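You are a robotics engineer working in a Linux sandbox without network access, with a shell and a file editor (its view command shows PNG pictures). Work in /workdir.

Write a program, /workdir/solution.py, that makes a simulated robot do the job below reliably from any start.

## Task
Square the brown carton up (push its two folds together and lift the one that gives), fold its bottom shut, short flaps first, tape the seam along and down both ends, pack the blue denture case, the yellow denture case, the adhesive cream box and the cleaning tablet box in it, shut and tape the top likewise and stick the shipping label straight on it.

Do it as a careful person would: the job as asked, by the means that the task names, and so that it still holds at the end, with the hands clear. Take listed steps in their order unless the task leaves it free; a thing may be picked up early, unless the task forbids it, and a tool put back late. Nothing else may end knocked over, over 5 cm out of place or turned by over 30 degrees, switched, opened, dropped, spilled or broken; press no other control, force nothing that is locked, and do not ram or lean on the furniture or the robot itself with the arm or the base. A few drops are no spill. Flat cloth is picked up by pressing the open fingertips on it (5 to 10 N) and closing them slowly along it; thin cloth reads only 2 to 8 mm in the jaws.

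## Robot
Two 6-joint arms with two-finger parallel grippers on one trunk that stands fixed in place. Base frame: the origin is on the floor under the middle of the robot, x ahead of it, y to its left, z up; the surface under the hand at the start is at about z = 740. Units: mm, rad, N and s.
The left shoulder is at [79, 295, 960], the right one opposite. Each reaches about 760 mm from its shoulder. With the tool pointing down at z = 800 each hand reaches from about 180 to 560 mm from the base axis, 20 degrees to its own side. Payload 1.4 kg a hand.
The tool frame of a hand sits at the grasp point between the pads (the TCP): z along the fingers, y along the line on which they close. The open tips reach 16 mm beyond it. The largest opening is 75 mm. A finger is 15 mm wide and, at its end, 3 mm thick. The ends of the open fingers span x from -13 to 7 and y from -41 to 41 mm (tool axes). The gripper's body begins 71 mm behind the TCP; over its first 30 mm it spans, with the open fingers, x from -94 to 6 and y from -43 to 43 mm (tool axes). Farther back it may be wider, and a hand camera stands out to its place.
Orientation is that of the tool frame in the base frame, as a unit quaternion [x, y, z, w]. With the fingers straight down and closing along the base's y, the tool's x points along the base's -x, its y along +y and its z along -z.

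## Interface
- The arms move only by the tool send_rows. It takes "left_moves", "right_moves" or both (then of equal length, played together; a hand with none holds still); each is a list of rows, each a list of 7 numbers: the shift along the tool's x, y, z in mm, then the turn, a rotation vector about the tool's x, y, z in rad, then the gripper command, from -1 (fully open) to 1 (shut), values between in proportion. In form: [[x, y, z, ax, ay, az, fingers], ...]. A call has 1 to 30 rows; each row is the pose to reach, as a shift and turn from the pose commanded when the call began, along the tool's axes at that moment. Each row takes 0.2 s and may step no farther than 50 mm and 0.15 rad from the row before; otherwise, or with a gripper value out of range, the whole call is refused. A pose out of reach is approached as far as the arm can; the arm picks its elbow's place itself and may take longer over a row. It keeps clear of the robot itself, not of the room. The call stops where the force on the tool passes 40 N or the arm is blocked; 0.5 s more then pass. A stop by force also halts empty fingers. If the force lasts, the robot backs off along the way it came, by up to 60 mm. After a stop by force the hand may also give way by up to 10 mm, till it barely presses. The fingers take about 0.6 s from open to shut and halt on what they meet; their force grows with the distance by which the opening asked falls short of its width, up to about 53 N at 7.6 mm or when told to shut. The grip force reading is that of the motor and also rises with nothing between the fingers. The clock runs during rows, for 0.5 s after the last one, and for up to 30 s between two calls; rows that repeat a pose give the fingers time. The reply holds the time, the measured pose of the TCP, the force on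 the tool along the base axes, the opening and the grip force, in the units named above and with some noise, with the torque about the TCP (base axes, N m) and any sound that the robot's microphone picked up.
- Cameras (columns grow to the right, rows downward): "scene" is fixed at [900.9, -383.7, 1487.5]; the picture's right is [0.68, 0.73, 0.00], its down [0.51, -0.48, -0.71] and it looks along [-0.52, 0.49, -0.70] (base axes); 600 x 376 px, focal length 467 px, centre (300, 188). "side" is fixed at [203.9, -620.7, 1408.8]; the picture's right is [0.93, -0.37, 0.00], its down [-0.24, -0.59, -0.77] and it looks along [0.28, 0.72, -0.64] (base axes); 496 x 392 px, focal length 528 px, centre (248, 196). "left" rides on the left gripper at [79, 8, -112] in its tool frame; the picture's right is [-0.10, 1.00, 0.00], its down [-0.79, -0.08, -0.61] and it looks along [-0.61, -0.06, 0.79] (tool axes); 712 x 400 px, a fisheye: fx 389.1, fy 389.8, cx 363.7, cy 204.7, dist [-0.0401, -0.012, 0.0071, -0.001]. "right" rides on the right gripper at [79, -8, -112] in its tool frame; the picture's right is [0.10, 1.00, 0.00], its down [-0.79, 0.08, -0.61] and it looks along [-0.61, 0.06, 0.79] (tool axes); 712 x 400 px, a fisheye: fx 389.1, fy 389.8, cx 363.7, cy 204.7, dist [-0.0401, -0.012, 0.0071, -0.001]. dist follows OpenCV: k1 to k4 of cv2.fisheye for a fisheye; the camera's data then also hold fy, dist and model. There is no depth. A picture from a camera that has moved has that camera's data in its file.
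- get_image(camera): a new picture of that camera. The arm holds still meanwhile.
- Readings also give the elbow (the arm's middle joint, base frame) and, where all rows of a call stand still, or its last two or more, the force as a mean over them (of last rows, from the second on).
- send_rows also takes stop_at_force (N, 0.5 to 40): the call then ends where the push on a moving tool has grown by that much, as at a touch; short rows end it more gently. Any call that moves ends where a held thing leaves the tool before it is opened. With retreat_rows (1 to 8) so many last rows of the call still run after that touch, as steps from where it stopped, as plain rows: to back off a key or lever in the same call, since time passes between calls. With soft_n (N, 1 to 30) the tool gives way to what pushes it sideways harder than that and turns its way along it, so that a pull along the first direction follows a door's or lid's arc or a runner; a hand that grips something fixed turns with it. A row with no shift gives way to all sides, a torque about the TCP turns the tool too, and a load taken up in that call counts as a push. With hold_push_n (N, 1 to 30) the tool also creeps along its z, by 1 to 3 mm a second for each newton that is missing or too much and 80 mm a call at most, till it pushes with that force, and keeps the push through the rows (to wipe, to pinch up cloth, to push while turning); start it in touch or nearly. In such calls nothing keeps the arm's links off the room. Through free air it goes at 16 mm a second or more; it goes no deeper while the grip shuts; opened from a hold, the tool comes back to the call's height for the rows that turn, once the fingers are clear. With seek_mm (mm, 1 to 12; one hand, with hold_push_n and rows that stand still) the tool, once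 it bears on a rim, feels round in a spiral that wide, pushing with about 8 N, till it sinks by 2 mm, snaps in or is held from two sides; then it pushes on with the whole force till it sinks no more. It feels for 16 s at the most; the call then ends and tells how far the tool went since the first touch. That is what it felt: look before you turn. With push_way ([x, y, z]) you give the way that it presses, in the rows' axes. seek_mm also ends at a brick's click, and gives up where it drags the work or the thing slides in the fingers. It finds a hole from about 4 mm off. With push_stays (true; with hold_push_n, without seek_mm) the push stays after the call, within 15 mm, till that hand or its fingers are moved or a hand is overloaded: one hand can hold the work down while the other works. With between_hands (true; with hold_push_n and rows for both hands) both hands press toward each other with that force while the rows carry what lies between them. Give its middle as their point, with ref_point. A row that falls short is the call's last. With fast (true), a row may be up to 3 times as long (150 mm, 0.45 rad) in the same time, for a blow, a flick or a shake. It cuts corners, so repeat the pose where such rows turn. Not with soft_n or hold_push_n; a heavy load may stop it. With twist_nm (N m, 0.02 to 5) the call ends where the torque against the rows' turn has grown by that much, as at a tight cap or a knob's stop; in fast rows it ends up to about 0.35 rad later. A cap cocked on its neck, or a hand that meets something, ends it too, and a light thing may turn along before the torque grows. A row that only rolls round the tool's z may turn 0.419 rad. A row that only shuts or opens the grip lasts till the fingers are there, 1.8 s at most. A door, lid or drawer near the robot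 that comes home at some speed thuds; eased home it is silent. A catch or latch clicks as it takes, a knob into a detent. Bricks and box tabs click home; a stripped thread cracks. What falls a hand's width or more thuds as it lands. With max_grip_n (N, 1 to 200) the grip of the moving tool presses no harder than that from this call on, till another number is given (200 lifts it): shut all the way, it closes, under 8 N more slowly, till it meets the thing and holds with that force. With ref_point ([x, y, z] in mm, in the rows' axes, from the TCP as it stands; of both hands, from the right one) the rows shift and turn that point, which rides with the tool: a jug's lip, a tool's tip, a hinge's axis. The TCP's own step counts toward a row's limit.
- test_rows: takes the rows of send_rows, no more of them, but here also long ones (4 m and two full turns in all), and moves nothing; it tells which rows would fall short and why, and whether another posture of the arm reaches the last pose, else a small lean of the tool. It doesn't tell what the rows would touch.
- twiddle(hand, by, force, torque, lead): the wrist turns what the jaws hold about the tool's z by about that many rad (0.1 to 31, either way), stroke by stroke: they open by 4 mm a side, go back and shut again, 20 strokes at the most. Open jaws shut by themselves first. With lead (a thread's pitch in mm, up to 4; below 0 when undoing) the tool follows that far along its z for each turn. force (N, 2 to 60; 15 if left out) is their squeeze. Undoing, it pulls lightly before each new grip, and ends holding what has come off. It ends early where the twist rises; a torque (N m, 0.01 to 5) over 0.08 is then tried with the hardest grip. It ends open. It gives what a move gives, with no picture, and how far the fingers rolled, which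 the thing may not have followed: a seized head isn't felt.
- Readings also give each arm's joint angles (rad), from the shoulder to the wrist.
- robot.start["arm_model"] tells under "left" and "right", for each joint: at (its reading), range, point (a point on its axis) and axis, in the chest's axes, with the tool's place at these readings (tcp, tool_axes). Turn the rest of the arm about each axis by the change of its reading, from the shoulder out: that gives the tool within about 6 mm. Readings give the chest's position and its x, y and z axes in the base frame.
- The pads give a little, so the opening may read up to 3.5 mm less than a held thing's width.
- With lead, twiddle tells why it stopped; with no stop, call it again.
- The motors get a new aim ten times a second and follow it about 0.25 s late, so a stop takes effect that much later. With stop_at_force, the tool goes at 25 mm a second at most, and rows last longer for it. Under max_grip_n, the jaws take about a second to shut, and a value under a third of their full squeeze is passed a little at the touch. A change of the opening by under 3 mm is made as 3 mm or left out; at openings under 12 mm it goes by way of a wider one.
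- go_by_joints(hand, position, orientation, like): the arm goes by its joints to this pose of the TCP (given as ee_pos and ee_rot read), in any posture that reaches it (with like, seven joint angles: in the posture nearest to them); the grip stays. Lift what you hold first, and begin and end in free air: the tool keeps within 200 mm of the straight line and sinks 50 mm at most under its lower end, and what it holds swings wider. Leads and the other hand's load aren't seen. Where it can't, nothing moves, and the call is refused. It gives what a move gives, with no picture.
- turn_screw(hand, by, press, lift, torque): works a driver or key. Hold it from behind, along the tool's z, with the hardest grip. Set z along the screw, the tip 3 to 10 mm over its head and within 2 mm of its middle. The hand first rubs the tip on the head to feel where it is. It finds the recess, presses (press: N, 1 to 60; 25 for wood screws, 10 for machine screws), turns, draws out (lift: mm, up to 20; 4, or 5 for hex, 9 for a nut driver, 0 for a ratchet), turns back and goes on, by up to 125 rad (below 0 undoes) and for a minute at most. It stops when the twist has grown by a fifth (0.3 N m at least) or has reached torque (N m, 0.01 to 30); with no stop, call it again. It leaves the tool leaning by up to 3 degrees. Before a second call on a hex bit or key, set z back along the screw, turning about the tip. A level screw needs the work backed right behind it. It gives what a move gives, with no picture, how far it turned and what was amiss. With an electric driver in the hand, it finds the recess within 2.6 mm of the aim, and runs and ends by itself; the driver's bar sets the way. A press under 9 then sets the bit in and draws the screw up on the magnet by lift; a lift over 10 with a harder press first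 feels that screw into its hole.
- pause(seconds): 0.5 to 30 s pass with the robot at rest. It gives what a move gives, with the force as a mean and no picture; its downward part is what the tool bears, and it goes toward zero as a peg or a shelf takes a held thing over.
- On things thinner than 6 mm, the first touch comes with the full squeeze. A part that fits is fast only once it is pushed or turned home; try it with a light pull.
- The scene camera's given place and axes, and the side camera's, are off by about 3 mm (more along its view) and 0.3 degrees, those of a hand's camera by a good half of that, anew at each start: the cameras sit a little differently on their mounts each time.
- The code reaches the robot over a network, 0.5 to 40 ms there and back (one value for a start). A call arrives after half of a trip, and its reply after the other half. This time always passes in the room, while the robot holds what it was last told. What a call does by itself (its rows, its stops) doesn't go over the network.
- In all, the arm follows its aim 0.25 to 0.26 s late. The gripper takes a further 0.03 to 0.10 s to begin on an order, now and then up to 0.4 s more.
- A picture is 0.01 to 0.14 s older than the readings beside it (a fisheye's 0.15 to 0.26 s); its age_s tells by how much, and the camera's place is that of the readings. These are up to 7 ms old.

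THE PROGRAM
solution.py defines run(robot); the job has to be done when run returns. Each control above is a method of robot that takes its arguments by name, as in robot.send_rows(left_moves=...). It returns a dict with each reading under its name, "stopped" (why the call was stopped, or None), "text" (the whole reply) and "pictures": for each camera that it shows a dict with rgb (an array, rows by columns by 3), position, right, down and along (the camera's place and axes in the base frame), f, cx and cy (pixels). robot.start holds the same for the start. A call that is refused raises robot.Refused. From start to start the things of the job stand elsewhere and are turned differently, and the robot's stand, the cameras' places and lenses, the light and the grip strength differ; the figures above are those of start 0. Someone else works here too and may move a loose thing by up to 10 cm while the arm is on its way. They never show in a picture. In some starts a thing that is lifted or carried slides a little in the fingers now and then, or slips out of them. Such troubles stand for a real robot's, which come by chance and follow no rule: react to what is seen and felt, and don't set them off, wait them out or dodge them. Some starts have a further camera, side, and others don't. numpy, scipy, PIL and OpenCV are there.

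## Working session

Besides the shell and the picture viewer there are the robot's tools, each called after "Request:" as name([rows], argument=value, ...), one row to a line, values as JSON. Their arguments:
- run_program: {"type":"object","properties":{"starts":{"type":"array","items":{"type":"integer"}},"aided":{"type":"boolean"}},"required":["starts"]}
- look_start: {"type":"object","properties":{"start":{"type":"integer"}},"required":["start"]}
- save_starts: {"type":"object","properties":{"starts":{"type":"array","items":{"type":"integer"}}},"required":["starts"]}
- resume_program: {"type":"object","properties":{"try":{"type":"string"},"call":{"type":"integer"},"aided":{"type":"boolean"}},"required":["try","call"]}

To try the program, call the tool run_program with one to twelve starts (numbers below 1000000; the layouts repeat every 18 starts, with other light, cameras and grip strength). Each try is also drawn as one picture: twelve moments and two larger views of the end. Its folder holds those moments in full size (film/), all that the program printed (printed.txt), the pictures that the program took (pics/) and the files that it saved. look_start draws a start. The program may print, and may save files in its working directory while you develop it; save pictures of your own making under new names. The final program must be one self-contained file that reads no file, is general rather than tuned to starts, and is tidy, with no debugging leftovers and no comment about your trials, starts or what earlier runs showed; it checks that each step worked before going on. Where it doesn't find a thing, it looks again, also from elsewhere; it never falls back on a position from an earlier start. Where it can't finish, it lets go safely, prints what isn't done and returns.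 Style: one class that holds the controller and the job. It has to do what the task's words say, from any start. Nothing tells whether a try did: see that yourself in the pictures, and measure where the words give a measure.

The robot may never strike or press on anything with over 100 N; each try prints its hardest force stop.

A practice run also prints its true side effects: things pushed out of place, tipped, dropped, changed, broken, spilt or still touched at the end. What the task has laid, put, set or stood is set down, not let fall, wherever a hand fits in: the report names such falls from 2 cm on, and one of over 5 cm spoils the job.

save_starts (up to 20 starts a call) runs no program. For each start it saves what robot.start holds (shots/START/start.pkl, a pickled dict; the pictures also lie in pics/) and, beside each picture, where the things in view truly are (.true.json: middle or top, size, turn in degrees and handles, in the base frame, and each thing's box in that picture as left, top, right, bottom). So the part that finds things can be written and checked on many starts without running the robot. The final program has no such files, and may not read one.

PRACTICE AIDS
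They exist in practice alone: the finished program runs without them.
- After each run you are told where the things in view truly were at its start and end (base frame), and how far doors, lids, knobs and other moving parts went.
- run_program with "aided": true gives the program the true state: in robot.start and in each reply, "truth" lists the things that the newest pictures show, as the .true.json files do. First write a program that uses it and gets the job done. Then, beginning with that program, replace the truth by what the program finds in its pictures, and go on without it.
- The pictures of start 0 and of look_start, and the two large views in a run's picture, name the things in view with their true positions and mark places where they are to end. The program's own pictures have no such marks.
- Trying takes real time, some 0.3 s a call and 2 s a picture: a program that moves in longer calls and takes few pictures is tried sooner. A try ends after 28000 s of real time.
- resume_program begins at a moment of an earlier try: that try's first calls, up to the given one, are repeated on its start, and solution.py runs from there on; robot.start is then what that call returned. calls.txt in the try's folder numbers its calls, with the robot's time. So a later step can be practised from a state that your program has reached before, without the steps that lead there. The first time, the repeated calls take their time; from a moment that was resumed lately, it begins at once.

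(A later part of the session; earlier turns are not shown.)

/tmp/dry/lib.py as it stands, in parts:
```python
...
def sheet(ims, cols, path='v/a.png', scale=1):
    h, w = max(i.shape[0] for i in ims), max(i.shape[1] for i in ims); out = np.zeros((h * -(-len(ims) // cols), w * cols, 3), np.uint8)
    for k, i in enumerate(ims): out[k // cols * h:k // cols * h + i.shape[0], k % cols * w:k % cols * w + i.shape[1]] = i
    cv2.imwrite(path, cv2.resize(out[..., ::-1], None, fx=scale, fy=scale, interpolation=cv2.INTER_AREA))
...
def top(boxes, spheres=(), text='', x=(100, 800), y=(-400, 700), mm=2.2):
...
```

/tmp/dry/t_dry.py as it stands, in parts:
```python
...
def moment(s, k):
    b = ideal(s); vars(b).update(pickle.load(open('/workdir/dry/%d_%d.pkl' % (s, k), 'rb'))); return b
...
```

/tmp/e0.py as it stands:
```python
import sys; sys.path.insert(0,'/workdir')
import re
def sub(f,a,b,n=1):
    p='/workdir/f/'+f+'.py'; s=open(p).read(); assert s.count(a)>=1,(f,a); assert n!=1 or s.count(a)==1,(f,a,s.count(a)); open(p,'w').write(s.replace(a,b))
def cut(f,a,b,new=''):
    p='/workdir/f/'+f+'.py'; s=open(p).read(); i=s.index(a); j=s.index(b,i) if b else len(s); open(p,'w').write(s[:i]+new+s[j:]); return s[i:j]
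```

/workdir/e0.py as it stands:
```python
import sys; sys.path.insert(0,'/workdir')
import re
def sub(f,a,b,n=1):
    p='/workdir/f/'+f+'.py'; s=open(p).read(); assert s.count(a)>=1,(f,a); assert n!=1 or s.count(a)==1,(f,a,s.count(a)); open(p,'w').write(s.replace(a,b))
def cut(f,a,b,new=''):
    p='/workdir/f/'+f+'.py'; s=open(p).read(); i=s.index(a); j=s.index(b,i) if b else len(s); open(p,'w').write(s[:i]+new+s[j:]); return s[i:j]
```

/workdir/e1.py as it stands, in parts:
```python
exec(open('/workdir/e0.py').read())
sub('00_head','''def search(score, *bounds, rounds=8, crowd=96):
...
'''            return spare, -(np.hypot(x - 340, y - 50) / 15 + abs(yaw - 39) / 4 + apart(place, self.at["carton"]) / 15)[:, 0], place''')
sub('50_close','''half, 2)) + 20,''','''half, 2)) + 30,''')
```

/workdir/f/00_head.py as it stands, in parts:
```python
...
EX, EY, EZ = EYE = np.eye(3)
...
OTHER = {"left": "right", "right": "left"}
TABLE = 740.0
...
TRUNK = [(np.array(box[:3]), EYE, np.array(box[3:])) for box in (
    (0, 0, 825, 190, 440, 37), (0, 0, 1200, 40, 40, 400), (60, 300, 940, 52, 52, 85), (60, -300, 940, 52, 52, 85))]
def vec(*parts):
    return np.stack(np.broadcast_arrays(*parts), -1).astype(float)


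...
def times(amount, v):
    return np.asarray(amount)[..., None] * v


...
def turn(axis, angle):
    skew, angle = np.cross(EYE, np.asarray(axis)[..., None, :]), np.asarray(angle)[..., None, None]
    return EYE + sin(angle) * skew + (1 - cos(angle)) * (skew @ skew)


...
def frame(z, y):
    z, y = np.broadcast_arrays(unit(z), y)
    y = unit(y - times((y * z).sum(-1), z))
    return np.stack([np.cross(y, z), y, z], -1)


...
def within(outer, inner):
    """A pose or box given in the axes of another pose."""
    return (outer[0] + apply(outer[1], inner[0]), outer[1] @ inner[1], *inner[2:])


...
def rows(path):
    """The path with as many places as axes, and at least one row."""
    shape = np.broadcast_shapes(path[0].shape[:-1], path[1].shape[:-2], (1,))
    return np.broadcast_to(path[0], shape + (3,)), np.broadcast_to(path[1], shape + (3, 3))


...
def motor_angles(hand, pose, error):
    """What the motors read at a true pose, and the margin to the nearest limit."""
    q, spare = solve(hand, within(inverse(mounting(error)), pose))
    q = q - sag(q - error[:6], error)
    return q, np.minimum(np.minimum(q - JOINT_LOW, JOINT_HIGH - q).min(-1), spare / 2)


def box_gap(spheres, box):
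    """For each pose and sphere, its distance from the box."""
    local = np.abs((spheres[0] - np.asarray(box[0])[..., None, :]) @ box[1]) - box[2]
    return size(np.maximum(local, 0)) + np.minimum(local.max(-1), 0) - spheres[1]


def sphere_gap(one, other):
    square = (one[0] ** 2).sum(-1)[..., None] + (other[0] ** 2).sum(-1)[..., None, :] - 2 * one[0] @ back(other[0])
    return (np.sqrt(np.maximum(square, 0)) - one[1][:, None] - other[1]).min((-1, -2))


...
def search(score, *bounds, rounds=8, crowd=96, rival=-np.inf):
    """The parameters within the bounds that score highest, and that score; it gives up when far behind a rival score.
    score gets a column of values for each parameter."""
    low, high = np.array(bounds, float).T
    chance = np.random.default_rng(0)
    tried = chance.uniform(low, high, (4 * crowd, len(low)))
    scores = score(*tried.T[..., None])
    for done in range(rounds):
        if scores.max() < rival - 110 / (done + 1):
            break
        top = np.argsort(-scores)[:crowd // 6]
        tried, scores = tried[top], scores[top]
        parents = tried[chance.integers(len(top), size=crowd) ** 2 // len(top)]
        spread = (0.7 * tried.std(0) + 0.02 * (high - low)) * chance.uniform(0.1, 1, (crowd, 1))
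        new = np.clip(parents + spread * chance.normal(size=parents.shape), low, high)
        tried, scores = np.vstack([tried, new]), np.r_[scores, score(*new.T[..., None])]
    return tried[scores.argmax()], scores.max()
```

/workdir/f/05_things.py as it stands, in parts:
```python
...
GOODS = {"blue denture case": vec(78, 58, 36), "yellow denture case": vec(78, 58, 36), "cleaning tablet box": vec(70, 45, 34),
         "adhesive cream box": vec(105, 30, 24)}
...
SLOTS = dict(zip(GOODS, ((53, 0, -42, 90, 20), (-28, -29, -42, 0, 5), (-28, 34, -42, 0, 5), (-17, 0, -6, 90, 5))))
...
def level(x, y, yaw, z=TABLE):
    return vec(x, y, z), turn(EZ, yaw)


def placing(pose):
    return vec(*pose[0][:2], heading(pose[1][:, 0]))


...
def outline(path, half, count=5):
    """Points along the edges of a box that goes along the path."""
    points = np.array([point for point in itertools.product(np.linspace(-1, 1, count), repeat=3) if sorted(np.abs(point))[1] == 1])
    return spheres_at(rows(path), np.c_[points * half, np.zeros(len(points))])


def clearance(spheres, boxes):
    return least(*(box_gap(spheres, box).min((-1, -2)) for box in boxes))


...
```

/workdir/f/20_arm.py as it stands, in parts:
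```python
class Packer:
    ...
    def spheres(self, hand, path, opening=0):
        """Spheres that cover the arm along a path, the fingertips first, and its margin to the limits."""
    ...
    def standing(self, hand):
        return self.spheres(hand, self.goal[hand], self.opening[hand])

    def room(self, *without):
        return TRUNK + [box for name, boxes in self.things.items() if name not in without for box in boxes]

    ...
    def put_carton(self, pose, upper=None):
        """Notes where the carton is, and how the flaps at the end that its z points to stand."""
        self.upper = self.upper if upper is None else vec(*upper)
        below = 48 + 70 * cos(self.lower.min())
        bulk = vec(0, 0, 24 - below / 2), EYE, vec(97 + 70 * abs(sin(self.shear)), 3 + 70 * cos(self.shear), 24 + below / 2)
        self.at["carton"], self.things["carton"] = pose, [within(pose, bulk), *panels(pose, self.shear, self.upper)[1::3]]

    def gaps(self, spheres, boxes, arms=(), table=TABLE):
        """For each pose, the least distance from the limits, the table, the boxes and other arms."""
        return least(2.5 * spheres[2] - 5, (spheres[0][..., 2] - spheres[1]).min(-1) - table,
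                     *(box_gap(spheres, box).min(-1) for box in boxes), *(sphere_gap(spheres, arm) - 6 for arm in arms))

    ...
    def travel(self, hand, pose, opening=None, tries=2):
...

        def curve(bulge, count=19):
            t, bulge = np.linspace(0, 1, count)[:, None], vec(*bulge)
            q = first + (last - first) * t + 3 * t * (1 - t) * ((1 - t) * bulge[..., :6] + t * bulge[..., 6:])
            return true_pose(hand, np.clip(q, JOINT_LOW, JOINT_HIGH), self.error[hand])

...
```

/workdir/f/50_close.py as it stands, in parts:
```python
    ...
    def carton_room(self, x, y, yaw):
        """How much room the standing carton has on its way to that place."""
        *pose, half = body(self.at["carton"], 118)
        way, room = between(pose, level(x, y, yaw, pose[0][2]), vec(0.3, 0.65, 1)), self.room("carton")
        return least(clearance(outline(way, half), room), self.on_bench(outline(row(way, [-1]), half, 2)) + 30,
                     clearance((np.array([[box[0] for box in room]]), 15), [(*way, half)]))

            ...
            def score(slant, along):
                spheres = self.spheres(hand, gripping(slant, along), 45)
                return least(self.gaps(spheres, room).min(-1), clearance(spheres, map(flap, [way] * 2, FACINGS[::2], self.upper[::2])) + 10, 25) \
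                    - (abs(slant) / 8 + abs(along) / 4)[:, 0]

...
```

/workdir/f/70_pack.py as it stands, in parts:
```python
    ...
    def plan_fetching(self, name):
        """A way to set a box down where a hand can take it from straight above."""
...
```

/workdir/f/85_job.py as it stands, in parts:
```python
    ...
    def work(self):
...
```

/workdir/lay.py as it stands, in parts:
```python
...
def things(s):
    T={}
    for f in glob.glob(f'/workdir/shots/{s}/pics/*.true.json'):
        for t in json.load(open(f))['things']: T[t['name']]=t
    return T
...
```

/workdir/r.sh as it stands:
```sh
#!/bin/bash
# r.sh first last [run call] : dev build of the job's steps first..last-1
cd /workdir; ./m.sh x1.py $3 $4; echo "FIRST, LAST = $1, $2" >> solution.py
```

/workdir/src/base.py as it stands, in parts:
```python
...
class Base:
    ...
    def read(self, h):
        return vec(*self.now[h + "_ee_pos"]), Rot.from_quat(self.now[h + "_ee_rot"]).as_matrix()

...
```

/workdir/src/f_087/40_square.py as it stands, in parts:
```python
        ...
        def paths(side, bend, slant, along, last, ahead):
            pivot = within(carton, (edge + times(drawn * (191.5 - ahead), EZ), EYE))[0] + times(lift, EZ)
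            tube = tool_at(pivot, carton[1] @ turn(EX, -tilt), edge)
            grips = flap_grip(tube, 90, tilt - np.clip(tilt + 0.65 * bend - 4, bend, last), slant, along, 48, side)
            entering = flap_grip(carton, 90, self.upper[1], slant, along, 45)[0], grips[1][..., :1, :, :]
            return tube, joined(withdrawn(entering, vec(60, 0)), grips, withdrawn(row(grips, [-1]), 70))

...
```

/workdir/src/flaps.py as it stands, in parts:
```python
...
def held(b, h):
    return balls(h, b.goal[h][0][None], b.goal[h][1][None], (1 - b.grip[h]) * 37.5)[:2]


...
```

```bash
cd /workdir; cat f/70_pack.py f/dev0.py f/dev1.py x1.py m.sh
```

```text
    # Packing

    def plan_taking(self, name, room, freedom, rest, *bounds):
        """The best way to pick a box up and to do the rest. freedom limits how far the jaws are off its middle, lean, tilt and twist.
        Gives the room to spare, the hand, its opening and its path, and what rest gives besides its own room and its liking."""
        box, plans = within(self.at[name], HULLS[name][0]), []
        half, wide = box[2], min(75, 2 * box[2][1] + 14 + freedom[3])
        for hand, facing, flip in itertools.product(HANDS, (0, 180), (0, 180)):
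            def plan(along, lean, tilt, twist, *way):
                grip = tool_at(vec(along, 0, half[2] - 12 - abs(tilt) * half[1] / 90), turn(EY, lean) @ frame(-EZ, EY))
                path = within((box[0], box[1] @ turn(EZ, facing + twist) @ turn(EX, tilt)), grip)
                path = shifted(withdrawn(path, vec(60, 14, 0, 20)), times(vec(0, 0, 0, 45), EZ))
                arm = self.spheres(hand, path, wide)
                own = least(self.gaps(arm, room, table=TABLE - 5).min(-1) - 3, 3 * box_gap(arm, box)[:, 1:3].min((-1, -2)) - 9, 12)
                spare, liking, *more = rest(hand, arm, grip, flip, tilt, *way)
                return own + spare + liking - (abs(along) / 8 + abs(lean) / 20 + abs(tilt) / 4 + abs(twist) / 6)[:, 0], least(own, spare), path, *more

            if size((box[0] - vec(60, 300 * SIDE[hand], 0))[:2]) < 760:
                rival = max([-10] + [other[0] for other in plans])
                way, best = search(lambda *way: plan(*way)[0], *((-most, most) for most in freedom), *bounds, crowd=64, rounds=16, rival=rival)
                _, (spare,), *paths = plan(*way[:, None, None])
                plans.append((best, spare, hand, wide, *((places[0], axes[0]) for places, axes in map(rows, paths))))
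                if getattr(self, "loud", 0): say("    ", hand, facing, flip, way.round(), best, spare)  #DEV
        if not plans:
            raise RuntimeError(f"the {name} is out of reach")
        return max(plans, key=lambda plan: plan[0])[1:]

    def setting_room(self, hand, name, grip, laid, boxes):
        """The room to spare for a box that goes along a path, and for the hand that holds it."""
        arm = self.spheres(hand, within(laid, grip), GOODS[name][1] + 8)
        return least(3 * self.gaps(arm, boxes, table=TABLE - 5).min(-1) - 3, clearance(outline(laid, GOODS[name] / 2, 2), boxes) + 4, 12)

    def plan_packing(self, name):
        carton, (*slot, yaw, play), half, out = self.at["carton"], SLOTS[name], GOODS[name] / 2, np.linspace(0, 1, 6)
        boxes = self.room(name, "carton") + walls(carton)

        def rest(hand, arm, grip, flip, slant, tilt, pitch, slide, *entry):
            axes = turn(EZ, yaw + flip) @ spin(vec(tilt * (1 - out / 2), pitch, 0))
            low = np.maximum(apply(np.abs(axes), half)[..., 2] + 2, half[2] + (16 if slot[2] < -40 else 8))
            places = times(1 - out, vec(*slot) + times(slide, turn(EZ, yaw)[:, 0])) + times(out, vec(*entry, 135))
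            laid = within(carton, (places + times(low, EZ), axes))
            return self.setting_room(hand, name, grip, laid, boxes), 0, within(laid, grip), laid

        return self.plan_taking(name, self.room(name), (15, 45, 6, 12), rest, (-27, 27), (-10, 10), (-play, play), (-50, 50), (-30, 30))

    def plan_fetching(self, name):
        """A way to set a box down where a hand can take it from straight above."""
        room, half = self.room(name), GOODS[name] / 2

        def rest(hand, arm, grip, flip, tilt, u, v, yaw):
            laid = resting(within(self.bench, (vec(u, v, vec(2, 60)), EYE))[0], turn(EZ, yaw + flip) @ turn(EX, tilt / 2), half)
            above = np.max([self.gaps(self.spheres(either, (laid[0][:, :1], leaning(0, 0, yaw + vec(0, 180))), 75), room, table=0) for either in HANDS], (0, 2))
            spare = least(self.setting_room(hand, name, grip, laid, [grown(box, 12) for box in room]), self.on_bench(outline(laid, half, 2)))
            return spare, least(above, 25), within(laid, grip), laid

        return self.plan_taking(name, room, LOOSE_GRIP, rest, (-120, 150), (-340, 300), (-110, 110))

    def packing_place(self, name):
        """A place for the open carton between the arms, which leaves a hand room to take that box."""
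        def rest(hand, arm, grip, flip, tilt, x, y, yaw):
            place = level(x, y, yaw, self.at["carton"][0][2])
            spare = least(self.carton_room(x, y, yaw), clearance(arm, [grown(body(place, 118), vec(0, 18, 0))]), 20)
            return spare, -(np.hypot(x - 340, y - 50) / 15 + abs(yaw - 39) / 4 + apart(place, self.at["carton"]) / 15)[:, 0], place

        return row(self.plan_taking(name, self.room(name, "carton"), LOOSE_GRIP, rest, (290, 480), (-160, 300), (10, 70))[-1], 0)

    def plan_box(self, name, needed):
        """The way into the carton if it has the needed room, else perhaps one to a better place; and which of them it is.
        The carton is moved first where that helps."""
        spare, *plan = self.plan_packing(name)
        say("plan", name, plan[0], spare)  #DEV
        if spare < 5:
            self.bring_carton(self.packing_place(name))
            self.open_wide()
            spare, *plan = self.plan_packing(name)
            say("plan", name, plan[0], spare)  #DEV
        if spare < needed:
            easier, *other = self.plan_fetching(name)
            say("fetch", other[0], easier)  #DEV
            if easier > max(spare + 2, -12):
                return *other, False
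        if spare < -12:
            raise RuntimeError(f"there is no room to take the {name}")
        return *plan, True

    def carry(self, name, needed):
        """Takes a box into the carton, or to a better place. Tells whether it was let go in the carton."""
        hand, taking, setting, laid, packing = self.approach(name, lambda: self.plan_box(name, needed))
        upper = np.arange(len(setting[0]) // 2, len(setting[0]))
        self.make_way(hand, row(setting, [-1, 0]))
        self.follow(20, **{hand: withdrawn(row(taking, 2), vec(55, 22))})
        self.move(5, **{hand: row(taking, 2)})
        self.settle(hand, rounds=1)
        self.show("at " + name, hand[0], self.at[name])  #DEV
        if self.behind(hand) > 12 or not GOODS[name][2] - 6 < self.jaws(hand, 0, max_grip_n=12) < GOODS[name][1] + 12:
            say("MISSED", self.now[hand + "_opening"])  #DEV
            self.jaws(hand, 75, max_grip_n=200)
            self.move(**{hand: row(taking, 0)})
            return False
        say("width", self.now[hand + "_opening"])  #DEV
        self.hold(hand, name, within(inverse(row(setting, 0)), row(laid, 0)))
        self.move(8, **{hand: row(taking, 3)})
        if self.grips(hand):
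            self.travel(hand, row(setting, -1))
        arrived = self.grips(hand)
        if arrived:
            self.settle(hand, rounds=1)
            if not (self.follow(30, **{hand: row(setting, upper[::-1])}) and self.move(9, **{hand: row(setting, 0)}) and self.behind(hand) < 22 - 2 * needed):
                self.move(12, **{hand: row(setting, upper)})
                raise RuntimeError(f"the {name} doesn't go down")
            self.show("down", hand[0], self.at["carton"])  #DEV
            self.peek(hand); say("     item", (EVER[name]["centre"] - row(laid, 0)[0]) @ self.at["carton"][1], EVER[name]["tilt"])  #DEV
            self.at[name] = level(*placing(row(laid, 0)), TABLE + SHAPES[name][1])
            self.jaws(hand, GOODS[name][1] + (8 if packing else 16))
            self.move(12, **{hand: setting})
        self.hold(hand, None)
        self.jaws(hand, GOODS[name][1] + 16, max_grip_n=200)
        return arrived and packing

    def spot_inside(self, name, views):
        """Where a box best shows in the carton, in the carton's axes, and how well."""
        x, y, under, yaw, _ = SLOTS[name]

        def pose(*place):
            return level(*place, under + SHAPES[name][1])

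        place, quality = self.fit(name, lambda *place: shape(name, within(self.at["carton"], pose(*place))), (x, y, yaw), (45, 35, 40), views, walls(self.at["carton"]))
        say("     in", place, "q%d" % (100 * quality))  #DEV
        return pose(*place), quality

    def pack(self):
        """The easiest of the three lower boxes goes in first; the last box lies on them."""
        self.open_wide()
        demands = {name: [-12, -12, -6, -3, 0, 3] for name in GOODS}
        while waiting := [name for name in GOODS if name not in self.load]:
            name = waiting[0] if len(waiting) < 3 else max(waiting[:-1], key=lambda name: self.plan_packing(name)[0])
            if not demands[name]:
                raise RuntimeError(f"the {name} can't be taken")
            self.stage(name)  #DEV
            packed = self.carry(name, demands[name].pop())
            pose, quality = self.spot_inside(name, self.seek("carton"))
            if packed or quality > SEEN:
                self.load[name], self.things[name] = pose, []
            else:
                self.seek(name)
            say("  inside", *(((EVER[n]["centre"] - self.at["carton"][0]) @ self.at["carton"][1]).round() for n in self.load), [round(EVER[n]["tilt"]) for n in self.load])  #DEV


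import pickle
np.set_printoptions(precision=1, suppress=True, linewidth=200)
DBG = open("dbg.txt", "w")
EVER = {}
TRUTH, LOG, STATES = {}, [], open("states.pkl", "wb")


def say(*a):
    print(*[round(float(k), 1) if isinstance(k, (float, np.floating)) else k for k in a], file=DBG, flush=True)


def true_frame(T):
    """Full pose from the truth: z toward the bottom flaps, and the shear."""
    shear = next((T[n]["now"] - 90 for n in ("left wall", "right wall") if n in T), 0)
    names = [n for w, s in (("left wall", "left"), ("brown carton", "front"), ("right wall", "right"), ("back wall", "back")) for n in (w, s + " bottom flap", s + " top flap")]
    ang = lambda k: [T[n]["now"] if n in T else 0 for n in names[k::3]]
    boxes = panels((np.zeros(3), EYE), shear, ang(1), ang(2))
    A, B = (np.array(v, float) for v in zip(*[(box[0], T[n]["centre"]) for n, box in zip(names, boxes) if n in T]))
    R = Rotation.align_vectors(B - B.mean(0), A - A.mean(0))[0].as_matrix()
    return (B.mean(0) - R @ A.mean(0), R), shear, vec(*ang(1)), vec(*ang(2)), size((A - A.mean(0)) @ R.T - B + B.mean(0)).max()


def carton_error(T, pose, shear, upper):
    true, s, up, low, bad = true_frame(T)
    if true[1][:, 2] @ pose[1][:, 2] < 0:
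        true, s, up = (true[0], true[1] @ turn(EX, 180)), -s, low[[0, 3, 2, 1]]
    if true[1][:, 0] @ pose[1][:, 0] < 0:
        true, up = (true[0], true[1] @ turn(EZ, 180)), up[[2, 3, 0, 1]]
    return [true[0].round(), round(heading(true[1][:, 0])), "err", (pose[0] - true[0]).round(), spun(pose[1] @ true[1].T).round(), "shear", s, "%+d" % round(shear - s), "flaps", up.round(), (upper - up).round()] + ["STALE"] * int(bad > 6)

    def noted(self, name, arguments):
        self.calls = getattr(self, "calls", 0) + 1
        pickle.dump((self.calls, pickle.dumps({"was": {k: v for k, v in self.now.items() if k not in ("pictures", "text")}, **{k: v for k, v in vars(self).items() if k not in ("robot", "now", "views", "was") and not callable(v)}})), STATES)
        STATES.flush()
        for t in self.now.get("truth") or []:
            old = EVER.get(t["name"])
            if old and size(vec(*t["centre"]) - old["centre"]) > 12 and "label" not in t["name"].split()[1:] and "door" not in t["name"] and not any(n and n in t["name"] for n in (*self.held.values(), *self.load)) \
                    and ("carton" not in t["name"] or min(size(self.reading(h)[0] - t["centre"]) for h in HANDS) > 230 and name != "get_image"):
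                say("MOVED", self.calls, t["name"], vec(*t["centre"]) - old["centre"], round(t["yaw"] - old["yaw"]), [round(size(self.reading(h)[0] - old["centre"])) for h in HANDS])
            TRUTH[t["name"].replace("brown carton ", "")] = EVER[t["name"].replace("brown carton ", "")] = t
        extra = [l for l in self.now["text"].split("\n") if l and not l.startswith(("time", "left_", "right_", "chest", "left joints", "right joints", "stops so far", "hardest press"))]
        if extra == ["heard: rip"]:
            print("rip%d" % self.calls, end=" ", file=DBG, flush=True)
        elif extra and name != "get_image":
            say("TEXT", self.calls, *extra)

    def show(self, tag="", hands="", ref=None):
        T = {t["name"].replace("brown carton ", ""): t for t in self.now.get("truth") or []}
        out = [self.calls, tag] + ["".join(w[0] for w in n.split()).replace("f", "F", n.startswith("front")) + "=%d" % t["now"] for n, t in sorted(T.items())
                                   if "now" in t and "door" not in n and "back wall" != n != "right wall" and abs(t["now"]) > 1.5]
        if "inside" in T:
            out += [T["inside"]["top"], "%d" % T["inside"]["yaw"]]
        elif ref is not None:
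            out += [((vec(*T[n]["centre"]) - ref[0]) @ ref[1]).round() for n in ("back wall", "brown carton") if n in T][:1]
        if "brown carton" in T:
            out += ["t%d" % T["brown carton"]["tilt"]]
        for h in HANDS:
            if h[0] in hands:
                p, R = self.pose(h)
                spot = self.push[h][1]
                G = EYE if ref is None else ref[1]
                out += ["|" + h[0], ((self.point(h, spot) - (0 if ref is None else ref[0])) @ G).round() + 0, "e", ((self.point(h, spot) - within(self.goal[h], (spot, EYE))[0]) @ G).round() + 0,
                        round(size(spun(R @ self.goal[h][1].T))), "F", (self.felt(h, spot) @ G).round() + 0]
        say(*out)

    def peek(self, *cameras):
        for camera in cameras or ("side", "scene"):
            if camera in self.robot.start["pictures"] or camera != "side" or True:
                try:
                    self.call("get_image", camera=camera)
                except self.robot.Refused:
                    pass

    def stage(self, text):
        say("STAGE", getattr(self, "calls", 0), "%ds" % self.now["time"], text)

    def restore(self):
        vars(self).update(pickle.loads(SAVED))

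    def lab(self, tag, ref):
        self.peek("side", "right")
        t = TRUTH.get("shipping label")
        if t: say("   label", (vec(*t["centre"]) - ref[0]) @ ref[1], wrap(t["yaw"] - heading(ref[1][:, 0]), 90), {k: v for k, v in t.items() if k in ("tilt", "foot_top_z", "size")})
        self.show(tag, "r", ref)

    def keep(self, view):
        if type(self.robot).__name__ == "Fake": return
        with open("views.pkl", "ab") as f:
            pickle.dump({**{k: v for k, v in view.items() if k not in ("planes", "rgb", "clear", "clear nearby")}, "png": cv2.imencode(".png", view["rgb"])[1], "clear": cv2.imencode(".png", view["clear"])[1],
                         "call": getattr(self, "calls", 0), "truth": self.now.get("truth")}, f)

    def judge(self, name, quality):
        T, out = TRUTH, []
        try:
            if name == "flat":
                f = T["front bottom flap"]; v = unit(vec(*f["axis"]) * (1, 1, 0)); u = np.cross(v, EZ); c = vec(*f["pivot"]) + 48 * u - 70 * v
                out = [placing(self.at["carton"]) - vec(*c[:2], heading(u))]
            elif name == "carton":
                out = carton_error(T, self.at["carton"], self.shear, self.upper)
            else:
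                t = T[{"label": "shipping label", "gun": "red tape gun"}.get(name, name)]
                e = placing(self.at[name]) - vec(*t["centre"][:2], t["yaw"]); e[2] = wrap(e[2], 90); out = [e]
        except (KeyError, ValueError) as e:
            pass
        say("  seen", self.calls if hasattr(self, "calls") else 0, name[:6], "q%d" % (100 * quality), *out)

    def felt(self, hand, spot=TIP):
        q, w = self.angles(hand), np.array([0.35, 1.0, 0.8, 0.09, 0.1, 0.08])
        torque = STIFFNESS * self.lag(hand)
        torque = torque - self.torque(hand, q, self.weight[hand]) - friction(q, torque) * self.drag[hand]
        return np.linalg.lstsq(jacobian(hand, q, spot)[:, :3] / w[:, None], torque / w, rcond=None)[0]


def run(robot):
    if "SAVED" in globals():
        b = Packer.__new__(Packer); b.restore(); b.robot, b.now = robot, {**b.was, **robot.start}
        if not hasattr(b, "held"):
            b.held, b.seat, b.load = {}, {}, {}
            for h in HANDS: b.hold(h, None)
    else:
        b = Packer(robot)
    b.work()
#!/bin/bash
# dev build: m.sh exp.py [run call]   (with run and call, b.restore() takes up the controller's state of that moment)
cd /workdir; cat f/0*.py f/dev0.py f/1*.py f/2*.py f/dev1.py f/[3-8]*.py "$1" > solution.py 2>/dev/null
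[ -n "$2" ] && python3 - "$2" "$3" >> solution.py <<'PY'
import pickle, sys, glob
f = open(glob.glob('runs/%s*/states.pkl' % sys.argv[1])[0], 'rb')
while True:
    n, state = pickle.load(f)
    if n == int(sys.argv[2]):
        print("\nSAVED =", repr(state)); break
PY
python3 -m py_compile solution.py
```

```bash
cd /workdir; cp -r f src/f_087b; pkill -f t_dry; cat > e.py <<'E'
exec(open('/workdir/e0.py').read())
sub('70_pack','''which leaves a hand room to take that box."""
        def rest(hand, arm, grip, flip, tilt, x, y, yaw):
            place = level(x, y, yaw, self.at["carton"][0][2])
''','''which leaves a hand room to take that box and lets it reach in."""
        *slot, twist, _ = SLOTS[name]

        def rest(hand, arm, grip, flip, tilt, x, y, yaw):
            place, axes = level(x, y, yaw, self.at["carton"][0][2]), turn(EZ, twist + flip)
            laid = within(place, (slot + times(vec(30, 165), EZ), axes @ turn(EX, np.clip(slot @ axes[:, 1], -22, 22))))
            reach = self.spheres(hand, within(laid, (grip[0], frame(-EZ, EY))))[2].min(-1).clip(-20, 10)
''')
sub('70_pack','''return spare, -(np.hypot(x - 340''','''return spare, reach - 10 - (np.hypot(x - 340''')
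E
python3 e.py; ./r.sh 0 11; cat t_pk.py; cat t_dry.py; (OMP_NUM_THREADS=1 python3 t_pk.py 13 > /tmp/p13.txt 2>&1 &) ; OMP_NUM_THREADS=1 python3 t_pk.py 3 > /tmp/p3.txt 2>&1; sleep 20; grep -E "^(plan|fetch|set|STAGE|travel)" /tmp/p13.txt /tmp/p3.txt | cut -c6-
```

```text
from t_dry import *
for s in map(int,sys.argv[1:]):
    t=time.time(); b=moment(s,7); b.loud=int(len(sys.argv)==2); print('start',s,placing(b.at['carton'])); S.FIRST,S.LAST=7,8; b.work(); print(round(time.time()-t),'s real')
"""Plans the whole job on true layouts, with an ideal robot and perfect sight."""
from lib import *
import time
def ideal(s):
    b = layout(s); r = b.robot
    b.spot = lambda name, v: b.put(name, b.at[name]) or True; b.look = lambda *a: [{'clear nearby': 0}] * 2
    b.spot_carton = lambda v: True; b.fit = lambda name, model, guess, *a: (vec(*guess), 0.6); b.show = b.lab = b.peek = lambda *a: None
    def square(h):
        flat = flat_under(*b.at['carton'][0][:2], heading(-b.at['carton'][1][:, 2])); _, place, slide, _ = b.plan_squaring(flat); b.shear = 0
        b.put_carton(lying(within(place, (-slide * EY, EYE)), 90))
    b.square = square; tape = b.tape; b.tape = lambda: tape() + 10
    for n in GOODS: S.EVER[n] = dict(centre=np.zeros(3), tilt=0)
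    b.point = lambda hand, spot=TIP: within(b.goal[hand], (spot, EYE))[0]; b.behind = lambda h: 0; b.correct = lambda h: None; b.press = lambda *a: None
    return b
def dry(s, first=1, last=11):
    b = ideal(s)
    for k in range(first, min(last, 10)):
        pickle.dump({k: v for k, v in vars(b).items() if not callable(v)}, open('/workdir/dry/%d_%d.pkl' % (s, k), 'wb'))
        S.FIRST, S.LAST = k, k + 1 + (k == 9 and last > 10); b.work()
    return b
def moment(s, k):
    b = ideal(s); vars(b).update(pickle.load(open('/workdir/dry/%d_%d.pkl' % (s, k), 'rb'))); return b
if __name__ == '__main__':
    for s in map(int, sys.argv[1:]):
        t = time.time(); print('start', s); b = dry(s); print(round(time.time() - t), 's real', round(b.robot.t), 's sim')
p13.txt:STAGE 294 407s the long flaps don't stay out
p13.txt:STAGE 304 428s blue denture case
p13.txt:plan blue denture case left 11.1
p13.txt:STAGE 326 466s yellow denture case
p13.txt:plan yellow denture case left 2.6
p13.txt:STAGE 326 466s the carton doesn't get to its place
p13.txt:set [414.2  60.6  38.1] left 25.0
p13.txt:plan yellow denture case left 1.1
p13.txt:fetch left 7.8
p13.txt:STAGE 357 523s yellow denture case
p13.txt:plan yellow denture case left 11.3
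p13.txt:STAGE 379 562s cleaning tablet box
p13.txt:plan cleaning tablet box right -20.3
p13.txt:STAGE 379 562s the carton doesn't get to its place
p13.txt:set [398.9 145.3  10. ] left 25.0
p13.txt:plan cleaning tablet box left 11.2
p13.txt:travel left -12 [46. 10. 16.]
p13.txt:STAGE 414 622s adhesive cream box
p13.txt:plan adhesive cream box left -5.6
p13.txt:STAGE 414 622s the carton doesn't get to its place
p13.txt:set [398.7 103.5  66.1] left 25.0
p13.txt:plan adhesive cream box left -5.6
p13.txt:fetch right 2.8
p13.txt:STAGE 445 677s adhesive cream box
p13.txt:plan adhesive cream box right 12.0
p13.txt:STAGE 466 720s END
p3.txt:STAGE 295 394s the long flaps don't stay out
p3.txt:STAGE 305 413s blue denture case
p3.txt:plan blue denture case left 11.4
p3.txt:STAGE 328 456s yellow denture case
p3.txt:plan yellow denture case left 10.8
p3.txt:STAGE 349 491s cleaning tablet box
p3.txt:plan cleaning tablet box left -56.7
p3.txt:STAGE 349 491s the carton doesn't get to its place
p3.txt:set [333.8  82.9  36.8] left 25.0
p3.txt:plan cleaning tablet box left -58.1
p3.txt:fetch left -13.0
p3.txt:STAGE 361 507s TROUBLE there is no room to take the cleaning tablet box
p3.txt:STAGE 365 512s cleaning tablet box
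p3.txt:plan cleaning tablet box left -58.1
p3.txt:plan cleaning tablet box left -58.1
p3.txt:fetch left -13.0
p3.txt:STAGE 365 512s TROUBLE there is no room to take the cleaning tablet box
p3.txt:STAGE 369 517s cleaning tablet box
p3.txt:plan cleaning tablet box left -58.1
p3.txt:plan cleaning tablet box left -58.1
p3.txt:fetch left -13.0
p3.txt:STAGE 369 517s TROUBLE there is no room to take the cleaning tablet box
p3.txt:STAGE 373 522s cleaning tablet box
p3.txt:plan cleaning tablet box left -58.1
p3.txt:plan cleaning tablet box left -58.1
p3.txt:fetch left -13.0
p3.txt:STAGE 373 522s TROUBLE there is no room to take the cleaning tablet box
p3.txt:STAGE 375 525s FAILED there is no room to take the cleaning tablet box
p3.txt:STAGE 375 525s END
```

```bash
cd /workdir; cat t_ov.py | head -40; python3 t_ov.py 3 12 7 4 2>&1 | tail -3; grep -B9 "^fetch" /tmp/p3.txt | head -12
```

```text
from t_dry import *
ims=[]
for s in range(18):
    b=moment(s,7); place=b.packing_place(); b.put_carton(place,(0,-15,0,-15))
    ims.append(top({**b.things,'t':TRUNK[:1]}, text=s, x=(120,760), y=(-330,560), mm=2.7))
sheet(ims,5)
    b=moment(s,7); place=b.packing_place(); b.put_carton(place,(0,-15,0,-15))
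                         ~~~~~~~~~~~~~~~^^
TypeError: Packer.packing_place() missing 1 required positional argument: 'name'
plan cleaning tablet box left -58.1
     left 0 0 [  12.   21.  -11.   -6. -104.   99.   63.] -14.8 -44.3
     left 0 180 [ -3.  27. -22. -15. 150. -33. -92.] 9.1 -18.2
     left 180 0 [  3. -54.  12.  -8. 150.  84.  79.] 14.4 -15.1
     left 180 180 [ -3. -51.  11.  -5. 149.  -8.  83.] 17.5 -13.0
     right 0 0 [   1.  -21.  -22.   -0.  -74. -339.   74.] 6.1 -24.1
     right 0 180 [   2.  -20.  -22.    0.  -59. -338. -109.] 5.7 -24.5
     right 180 0 [  -2.   46.    8.  -25.  -32. -339.  -57.] -5.7 -33.9
     right 180 180 [   9.  -12.   -0.    9.  -20. -311.  102.] -139.6 -153.6
fetch left -13.0
--
plan cleaning tablet box left -58.1
```

View /workdir/v/a.png

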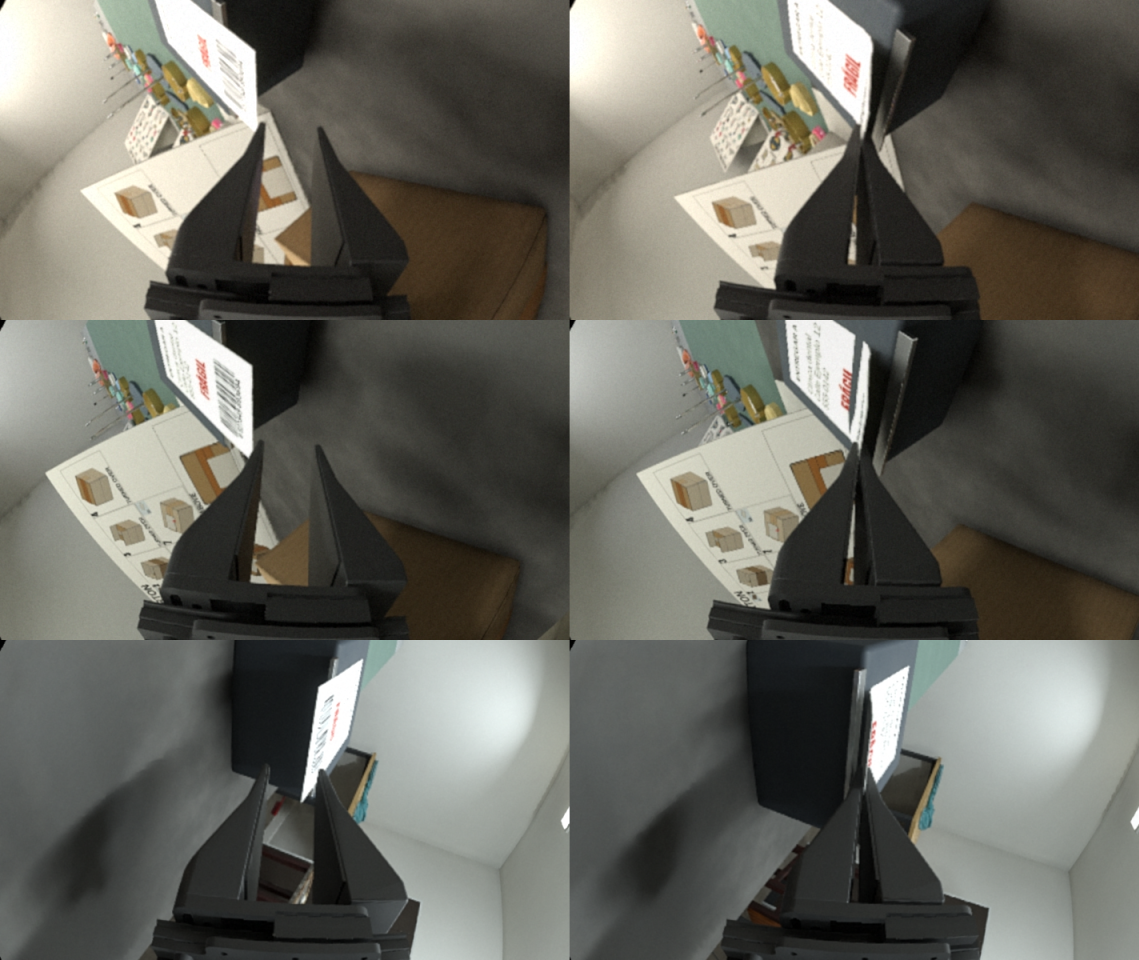

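```bash
cd /workdir; grep -n "def top" -A22 lib.py; cat > t_ov.py <<'E'
from t_dry import *
ims=[]
for a in sys.argv[1:]:
    s,k=map(int,a.split(':')); b=moment(s,k)
    ims.append(top({**b.things,'t':TRUNK}, text=a, x=(0,760), y=(-380,620), mm=2))
sheet(ims,3)
E
python3 t_ov.py 3:7 12:1 7:6
```

```text
66:def top(boxes, spheres=(), text='', x=(100, 800), y=(-400, 700), mm=2.2):
67-    im = np.full((int((x[1] - x[0]) / mm), int((y[1] - y[0]) / mm), 3), 255, np.uint8)
68-    px = lambda p: np.int32(vec(y[1] - p[..., 1], x[1] - p[..., 0]) / mm)
69-    for k in range(-400, 801, 100):
70-        cv2.line(im, px(vec(k, -400)).tolist(), px(vec(k, 700)).tolist(), (225, 225, 225)); cv2.line(im, px(vec(0, k)).tolist(), px(vec(900, k)).tolist(), (225, 225, 225) if k else (150, 150, 150))
71-    col = {'blue': (0, 0, 255), 'yell': (220, 180, 0), 'clea': (160, 0, 200), 'adhe': (0, 160, 0), 'gun': (255, 0, 0), 'cart': (150, 90, 30)}
72-    for n, box in ([(n, x) for n, xs in boxes.items() for x in xs] if isinstance(boxes, dict) else [('', b) for b in boxes]):
73-        cv2.polylines(im, [cv2.convexHull(px(within(box[:2], (CORNERS * box[2], EYE))[0]))], True, col.get(n[:4], (90, 90, 90)), 1)
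74-    for c, r in spheres:
75-        for p, k in zip(c.reshape(-1, 3), np.resize(r, c.size // 3)): cv2.circle(im, px(p).tolist(), int(k / mm), (0, 150, 150))
76-    cv2.putText(im, str(text), (5, 22), 0, 0.7, (0, 0, 0), 2); im[:, -1] = 0; im[-1] = 0
77-    return im
```

View /workdir/v/a.png

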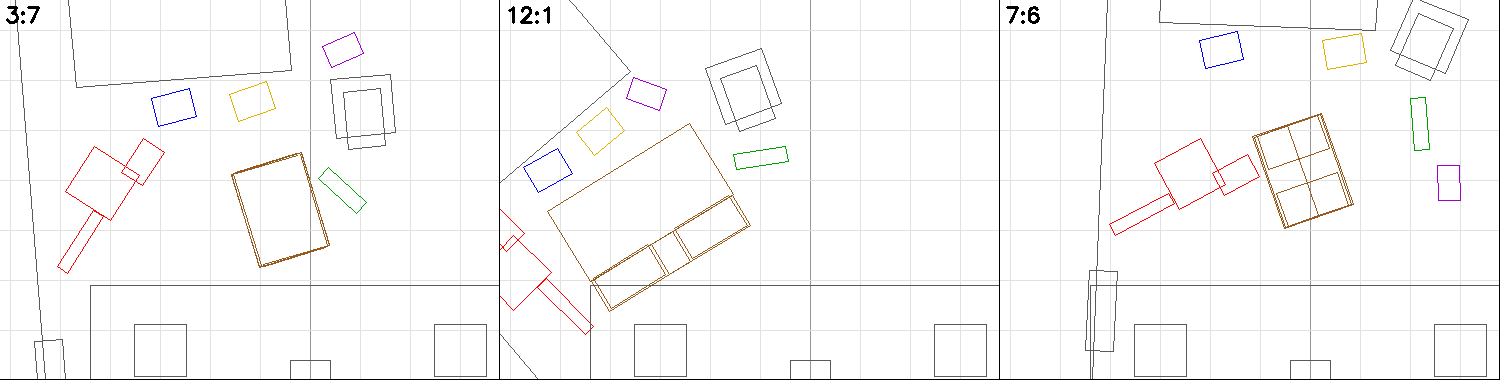

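```bash
cd /workdir; cat >> t_dry.py <<'E'
def why(b, hand, path, opening, without=(), extra={}):
    sp = b.spheres(hand, path, opening); q = motor_angles(hand, rows(path), b.error[hand])[0]
    out = {'margin': (sp[2].min(), q[sp[2].argmin()].round()), 'table': ((sp[0][..., 2] - sp[1]).min() - TABLE, '')}
    for n, bs in {**b.things, 'trunk': TRUNK, **extra}.items():
        if bs and n not in without:
            g = np.array([box_gap(sp, x) for x in bs]); k = np.unravel_index(g.argmin(), g.shape); out[n] = (g.min(), 'box %d row %d sph %d' % (k[0], k[-2], k[-1]))
    print(hand, *['%s %.1f %s;' % (n[:8], *v) for n, v in sorted(out.items(), key=lambda t: t[1][0])[:5]])
E
python3 - <<'E'
import re
s=open('/workdir/t_dry.py').read()
a=s.index("if __name__"); b=s.index("def why")
open('/workdir/t_dry.py','w').write(s[:a]+s[b:]+s[a:b])
E
cat > t.py <<'E'
from t_dry import *
b=moment(3,7); n='cleaning tablet box'
for k in list(GOODS)[:2]: b.things[k]=[]
print(placing(b.at[n]), placing(b.at['label']))
b.put_carton(level(333.8,82.9,36.8,790),(0,-15,0,-15))
sp,hand,wide,path,*r=b.plan_fetching(n); print(sp); why(b,hand,path,wide); why(b,hand,r[0],wide)
b.things['carton']=[]; b.loud=1
sp,hand,wide,path,*r=b.plan_fetching(n); print(sp); why(b,hand,path,wide); why(b,hand,r[0],wide)
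E
python3 t.py
```

```text
[660. -66. 113.] [ 522. -109.    5.]
-12.993671985731943
left label -10.0 box 0 row 2 sph 17; margin -1.3 [ 26.  90.  14.  28.  62. -38.]; carton 4.2 box 2 row 2 sph 50; table 7.2 ; leaflet 12.0 box 0 row 2 sph 47;
left table 14.9 ; margin 19.6 [  2.  52.  70.  58.  38. -98.]; leaflet 41.7 box 0 row 0 sph 47; gun 47.5 box 2 row 0 sph 47; carton 60.3 box 1 row 0 sph 25;
     left 0 0 [-15.  37. -22. -17.  58. -90.  77.] 7.1 -17.9
     left 0 180 [  14.   21.  -22.  -15.  -77.  -96. -104.] 8.7 -17.5
     left 180 0 [ -0. -60.   2.  -3. 130.  29.  49.] 23.1 -9.9
     left 180 180 [-18. -57.  -3.   0. 137. -68.  77.] 24.6 -6.6
     right 0 0 [ -0. -20. -22.  -0.   8. -34.  57.] 6.3 -24.2
     right 0 180 [   6.  -20.  -22.    1.  -77. -340. -101.] 4.3 -25.2
     right 180 0 [  18.  -11.   22.    7.    7. -105.   -6.] 6.0 -21.7
     right 180 180 [ 12. -17.  20.   1. -69. -31. -91.] 1.6 -27.8
-6.568656809677417
left label -3.6 box 0 row 2 sph 17; leaflet -3.2 box 0 row 0 sph 14; margin 0.7 [ 23.  87.  22.  22.  53. -26.]; table 6.2 ; cleaning 13.8 box 0 row 1 sph 1;
left table 8.7 ; margin 8.8 [   6.   67.   45.   79.   34. -102.]; leaflet 23.5 box 0 row 0 sph 47; gun 76.1 box 2 row 0 sph 47; trunk 80.9 box 2 row 1 sph 51;
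```

```bash
cd /workdir; cat > e.py <<'E'
exec(open('/workdir/e0.py').read())
sub('00_head','''    scores = score(*tried.T[..., None])
    for done in range(rounds):
        if scores.max() < rival - 110 / (done + 1):
            break
''','''    scores, bests = score(*tried.T[..., None]), []
    for done in range(3 * rounds):
        bests.append(scores.max())
        if bests[-1] < rival - 110 / (done + 1) or done >= rounds and bests[-1] < bests[-4:][0] + 0.4:
            break
''')
sub('50_close','clearance(outline(way, half), room)','clearance(outline(way, half, 9), room)')
sub('70_pack','max(spare + 2, -12)','max(spare + 2, -16)')
E
python3 e.py; ./r.sh 0 11; cat > t.py <<'E'
from t_dry import *
s=int(sys.argv[1]); b=moment(s,5); S.FIRST,S.LAST=5,6
tr=b.travel; sd=b.send
def send(paths, **k):
    for h,p in paths.items():
        if sys._getframe(1).f_code.co_name=='travel':
            g=b.gaps(b.spheres(h,p,b.opening[h]),b.room(),[b.standing(OTHER[h])])
            if g.min()<8: print(g.round()); why(b,h,p,b.opening[h]); print('other', sphere_gap(b.spheres(h,p,b.opening[h]),b.standing(OTHER[h])).min())
    return sd(paths,**k)
b.send=send; t=time.time(); b.work(); print(time.time()-t)
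E
(python3 t.py 4 > /tmp/a.txt &); python3 t.py 7 | grep -v STAGE; sleep 3; grep -v STAGE /tmp/a.txt
```

```text
station [409.4 -54.   17.9] 6.2
    13.0 13.7 75.6 13.0 174.5
set [409.4 -54.   17.9] right 21.2
pair left [-24.9   0.    0.2] 19.4
pair right [ 50.  -26.1  -0.6] 18.1
pair left [-25.   -0.3   0.1] 19.4
pair right [ 50.  -26.   -0.6] 18.1
pair left [   1.7  -38.3 -118.4   -5.1    7.5] 0.4
pair right [ 19.3   2.6 139.2  -5.9  24.5] 10.9
pair left [   1.5  -40.5 -116.    -7.8    9.9] 2.0
pair right [ 16.9   5.9 131.5  -5.9  18.5] 11.9
station [418.    9.1  18.9] 14.6
    18.5 18.6 84.5 18.6 116.4
long [ 75.  -74.8 -30.6   0.4  18.2] 14.8
second [ -0.2  12.4 -22.2  -3.   -6.1  -1.6] 13.5
[ 2.  8. 14. 22. 33. 46. 50. 51. 51. 52. 52. 49. 46.]
right carton 2.3 box 2 row 0 sph 1; margin 20.4 [ 4.  6. 99. 68. 41. 45.]; trunk 48.9 box 3 row 0 sph 51; gun 143.6 box 2 row 0 sph 0; table 172.5 ;
other 88.83256172068276
  held 171 [0. 0. 0.] q60 [ 270.   -51.3 1120.6]
TAPED  /  /  /  / 
travel left -21 [ 32. -14.  16.]
[ 36.  37.  36.  46.  53.  54.  53.  52.  52.  53.  54.  55.  57.  58.  58.  58.  57.  56.  56.  56.  56.  56.  56.  56.  53.  51.  49.  46.  44.  41.  40.  38.  34.  21.   7.  -6. -15. -11. -11.
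  -7.  -2.   3.   3.   8.  14.  16.  16.]
left carton -15.0 box 0 row 36 sph 56; margin 8.2 [ -8.  14. 132.  33.  90. 110.]; wall 22.8 box 0 row 45 sph 48; table 23.0 ; trunk 52.4 box 2 row 8 sph 62;
other 102.99363836348815
41.73998975753784
station [420.7   7.2  19. ] 8.2
    15.7 16.4 87.2 12.2 151.0
set [420.7   7.2  19. ] right 20.7
pair left [-17.4  -0.1   0.4] 19.6
pair right [48.1 -0.  -0.5] 18.8
pair left [-17.4  -1.    0.7] 19.5
pair right [47.9 -0.1 -0.2] 18.8
pair left [   0.5  -37.6 -117.6   -1.5    8.7] 2.3
pair right [ 26.9  21.9 107.6  -3.8   6.4] 10.6
pair left [   1.   -40.4 -114.8  -11.7   11.4] 6.3
pair right [ 16.8   5.7 140.2  -4.3  14.8] 12.4
station [424.4  32.1  19.4] 11.8
    15.3 15.6 89.9 15.5 128.1
long [ 75.  -75.  -30.2   0.6  18.6] 14.9
second [  -1.6    5.4  -25.8 -133.   -15.3    9.8] 12.8
[ 5.  5.  6.  6.  7.  8.  8.  9. 10. 10. 11. 11. 12. 13. 13. 14. 15. 16. 16. 17. 18. 19. 20. 21. 22. 23. 24. 26. 27. 28. 29. 31. 32. 34. 36. 37. 39. 41. 42. 44. 45.]
left margin 3.8 [ 30.  24.  62.  84.  70. -99.]; trunk 47.4 box 2 row 0 sph 51; carton 70.1 box 2 row 7 sph 2; lever 120.4 box 0 row 40 sph 51; wall 131.1 box 0 row 40 sph 50;
other 24.35436787847877
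[ 2.  7. 14. 22. 32. 45. 50. 50. 50. 51. 52. 51. 49. 47.]
right carton 1.9 box 2 row 0 sph 1; margin 19.1 [27. 45. 68. 59. 52. 99.]; trunk 48.7 box 3 row 1 sph 51; gun 146.1 box 2 row 0 sph 0; yellow d 158.3 box 0 row 0 sph 24;
other 87.28752999997943
  held 170 [0. 0. 0.] q60 [ 277.3  -28.9 1118.3]
TAPED  /  /  /  / 
travel left -21 [30. -8. 15.]
[ 32.  34.  37.  40.  43.  46.  50.  53.  52.  52.  52.  53.  54.  56.  57.  57.  57.  56.  56.  55.  55.  55.  56.  56.  56.  57.  57.  56.  51.  48.  43.  38.  34.   7.  -7.  -7. -10.  -5.   0.
   6.  12.  12.  18.  15.  15.]
left carton -9.9 box 0 row 36 sph 56; margin 8.0 [-15.  17. 128.  34.  90. 110.]; wall 21.7 box 0 row 43 sph 26; table 23.0 ; trunk 51.8 box 2 row 9 sph 62;
other 93.2064632931169
44.745513916015625
```

```bash
cd /workdir; cat > e.py <<'E'
exec(open('/workdir/e0.py').read())
sub('20_arm','def curve(bulge, count=19):','def curve(bulge, count=int(15 + abs(last - first).max() / (6 if self.held[hand] == "gun" else 15))):')
E
python3 e.py; ./r.sh 0 11; (python3 t.py 4 > /tmp/a.txt &); python3 t.py 7 | grep -A9 TAPED; sleep 3; grep -A9 TAPED /tmp/a.txt;  OMP_NUM_THREADS=1 python3 t_pk.py 3 | grep -E "^(plan|fetch|set|STAGE|travel)|real"
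```

```text
TAPED  /  /  /  / 
STAGE 251 351s END
49.932231426239014
TAPED  /  /  /  / 
STAGE 295 394s the long flaps don't stay out
STAGE 305 413s blue denture case
plan blue denture case left 11.4
STAGE 328 456s yellow denture case
plan yellow denture case left 10.8
STAGE 349 490s cleaning tablet box
plan cleaning tablet box left -56.7
STAGE 349 490s the carton doesn't get to its place
set [333.8  82.9  36.8] left 25.0
plan cleaning tablet box left -58.1
fetch left -6.6
travel left -6 [46. -3. -3.]
STAGE 380 541s cleaning tablet box
plan cleaning tablet box left 12.0
STAGE 402 582s adhesive cream box
plan adhesive cream box left 9.3
STAGE 422 618s END
70 s real
```

```bash
cd /workdir; ./r.sh 0 11; rm -rf src/f_088; cp -r f src/f_088
```

```text
(no output)
```

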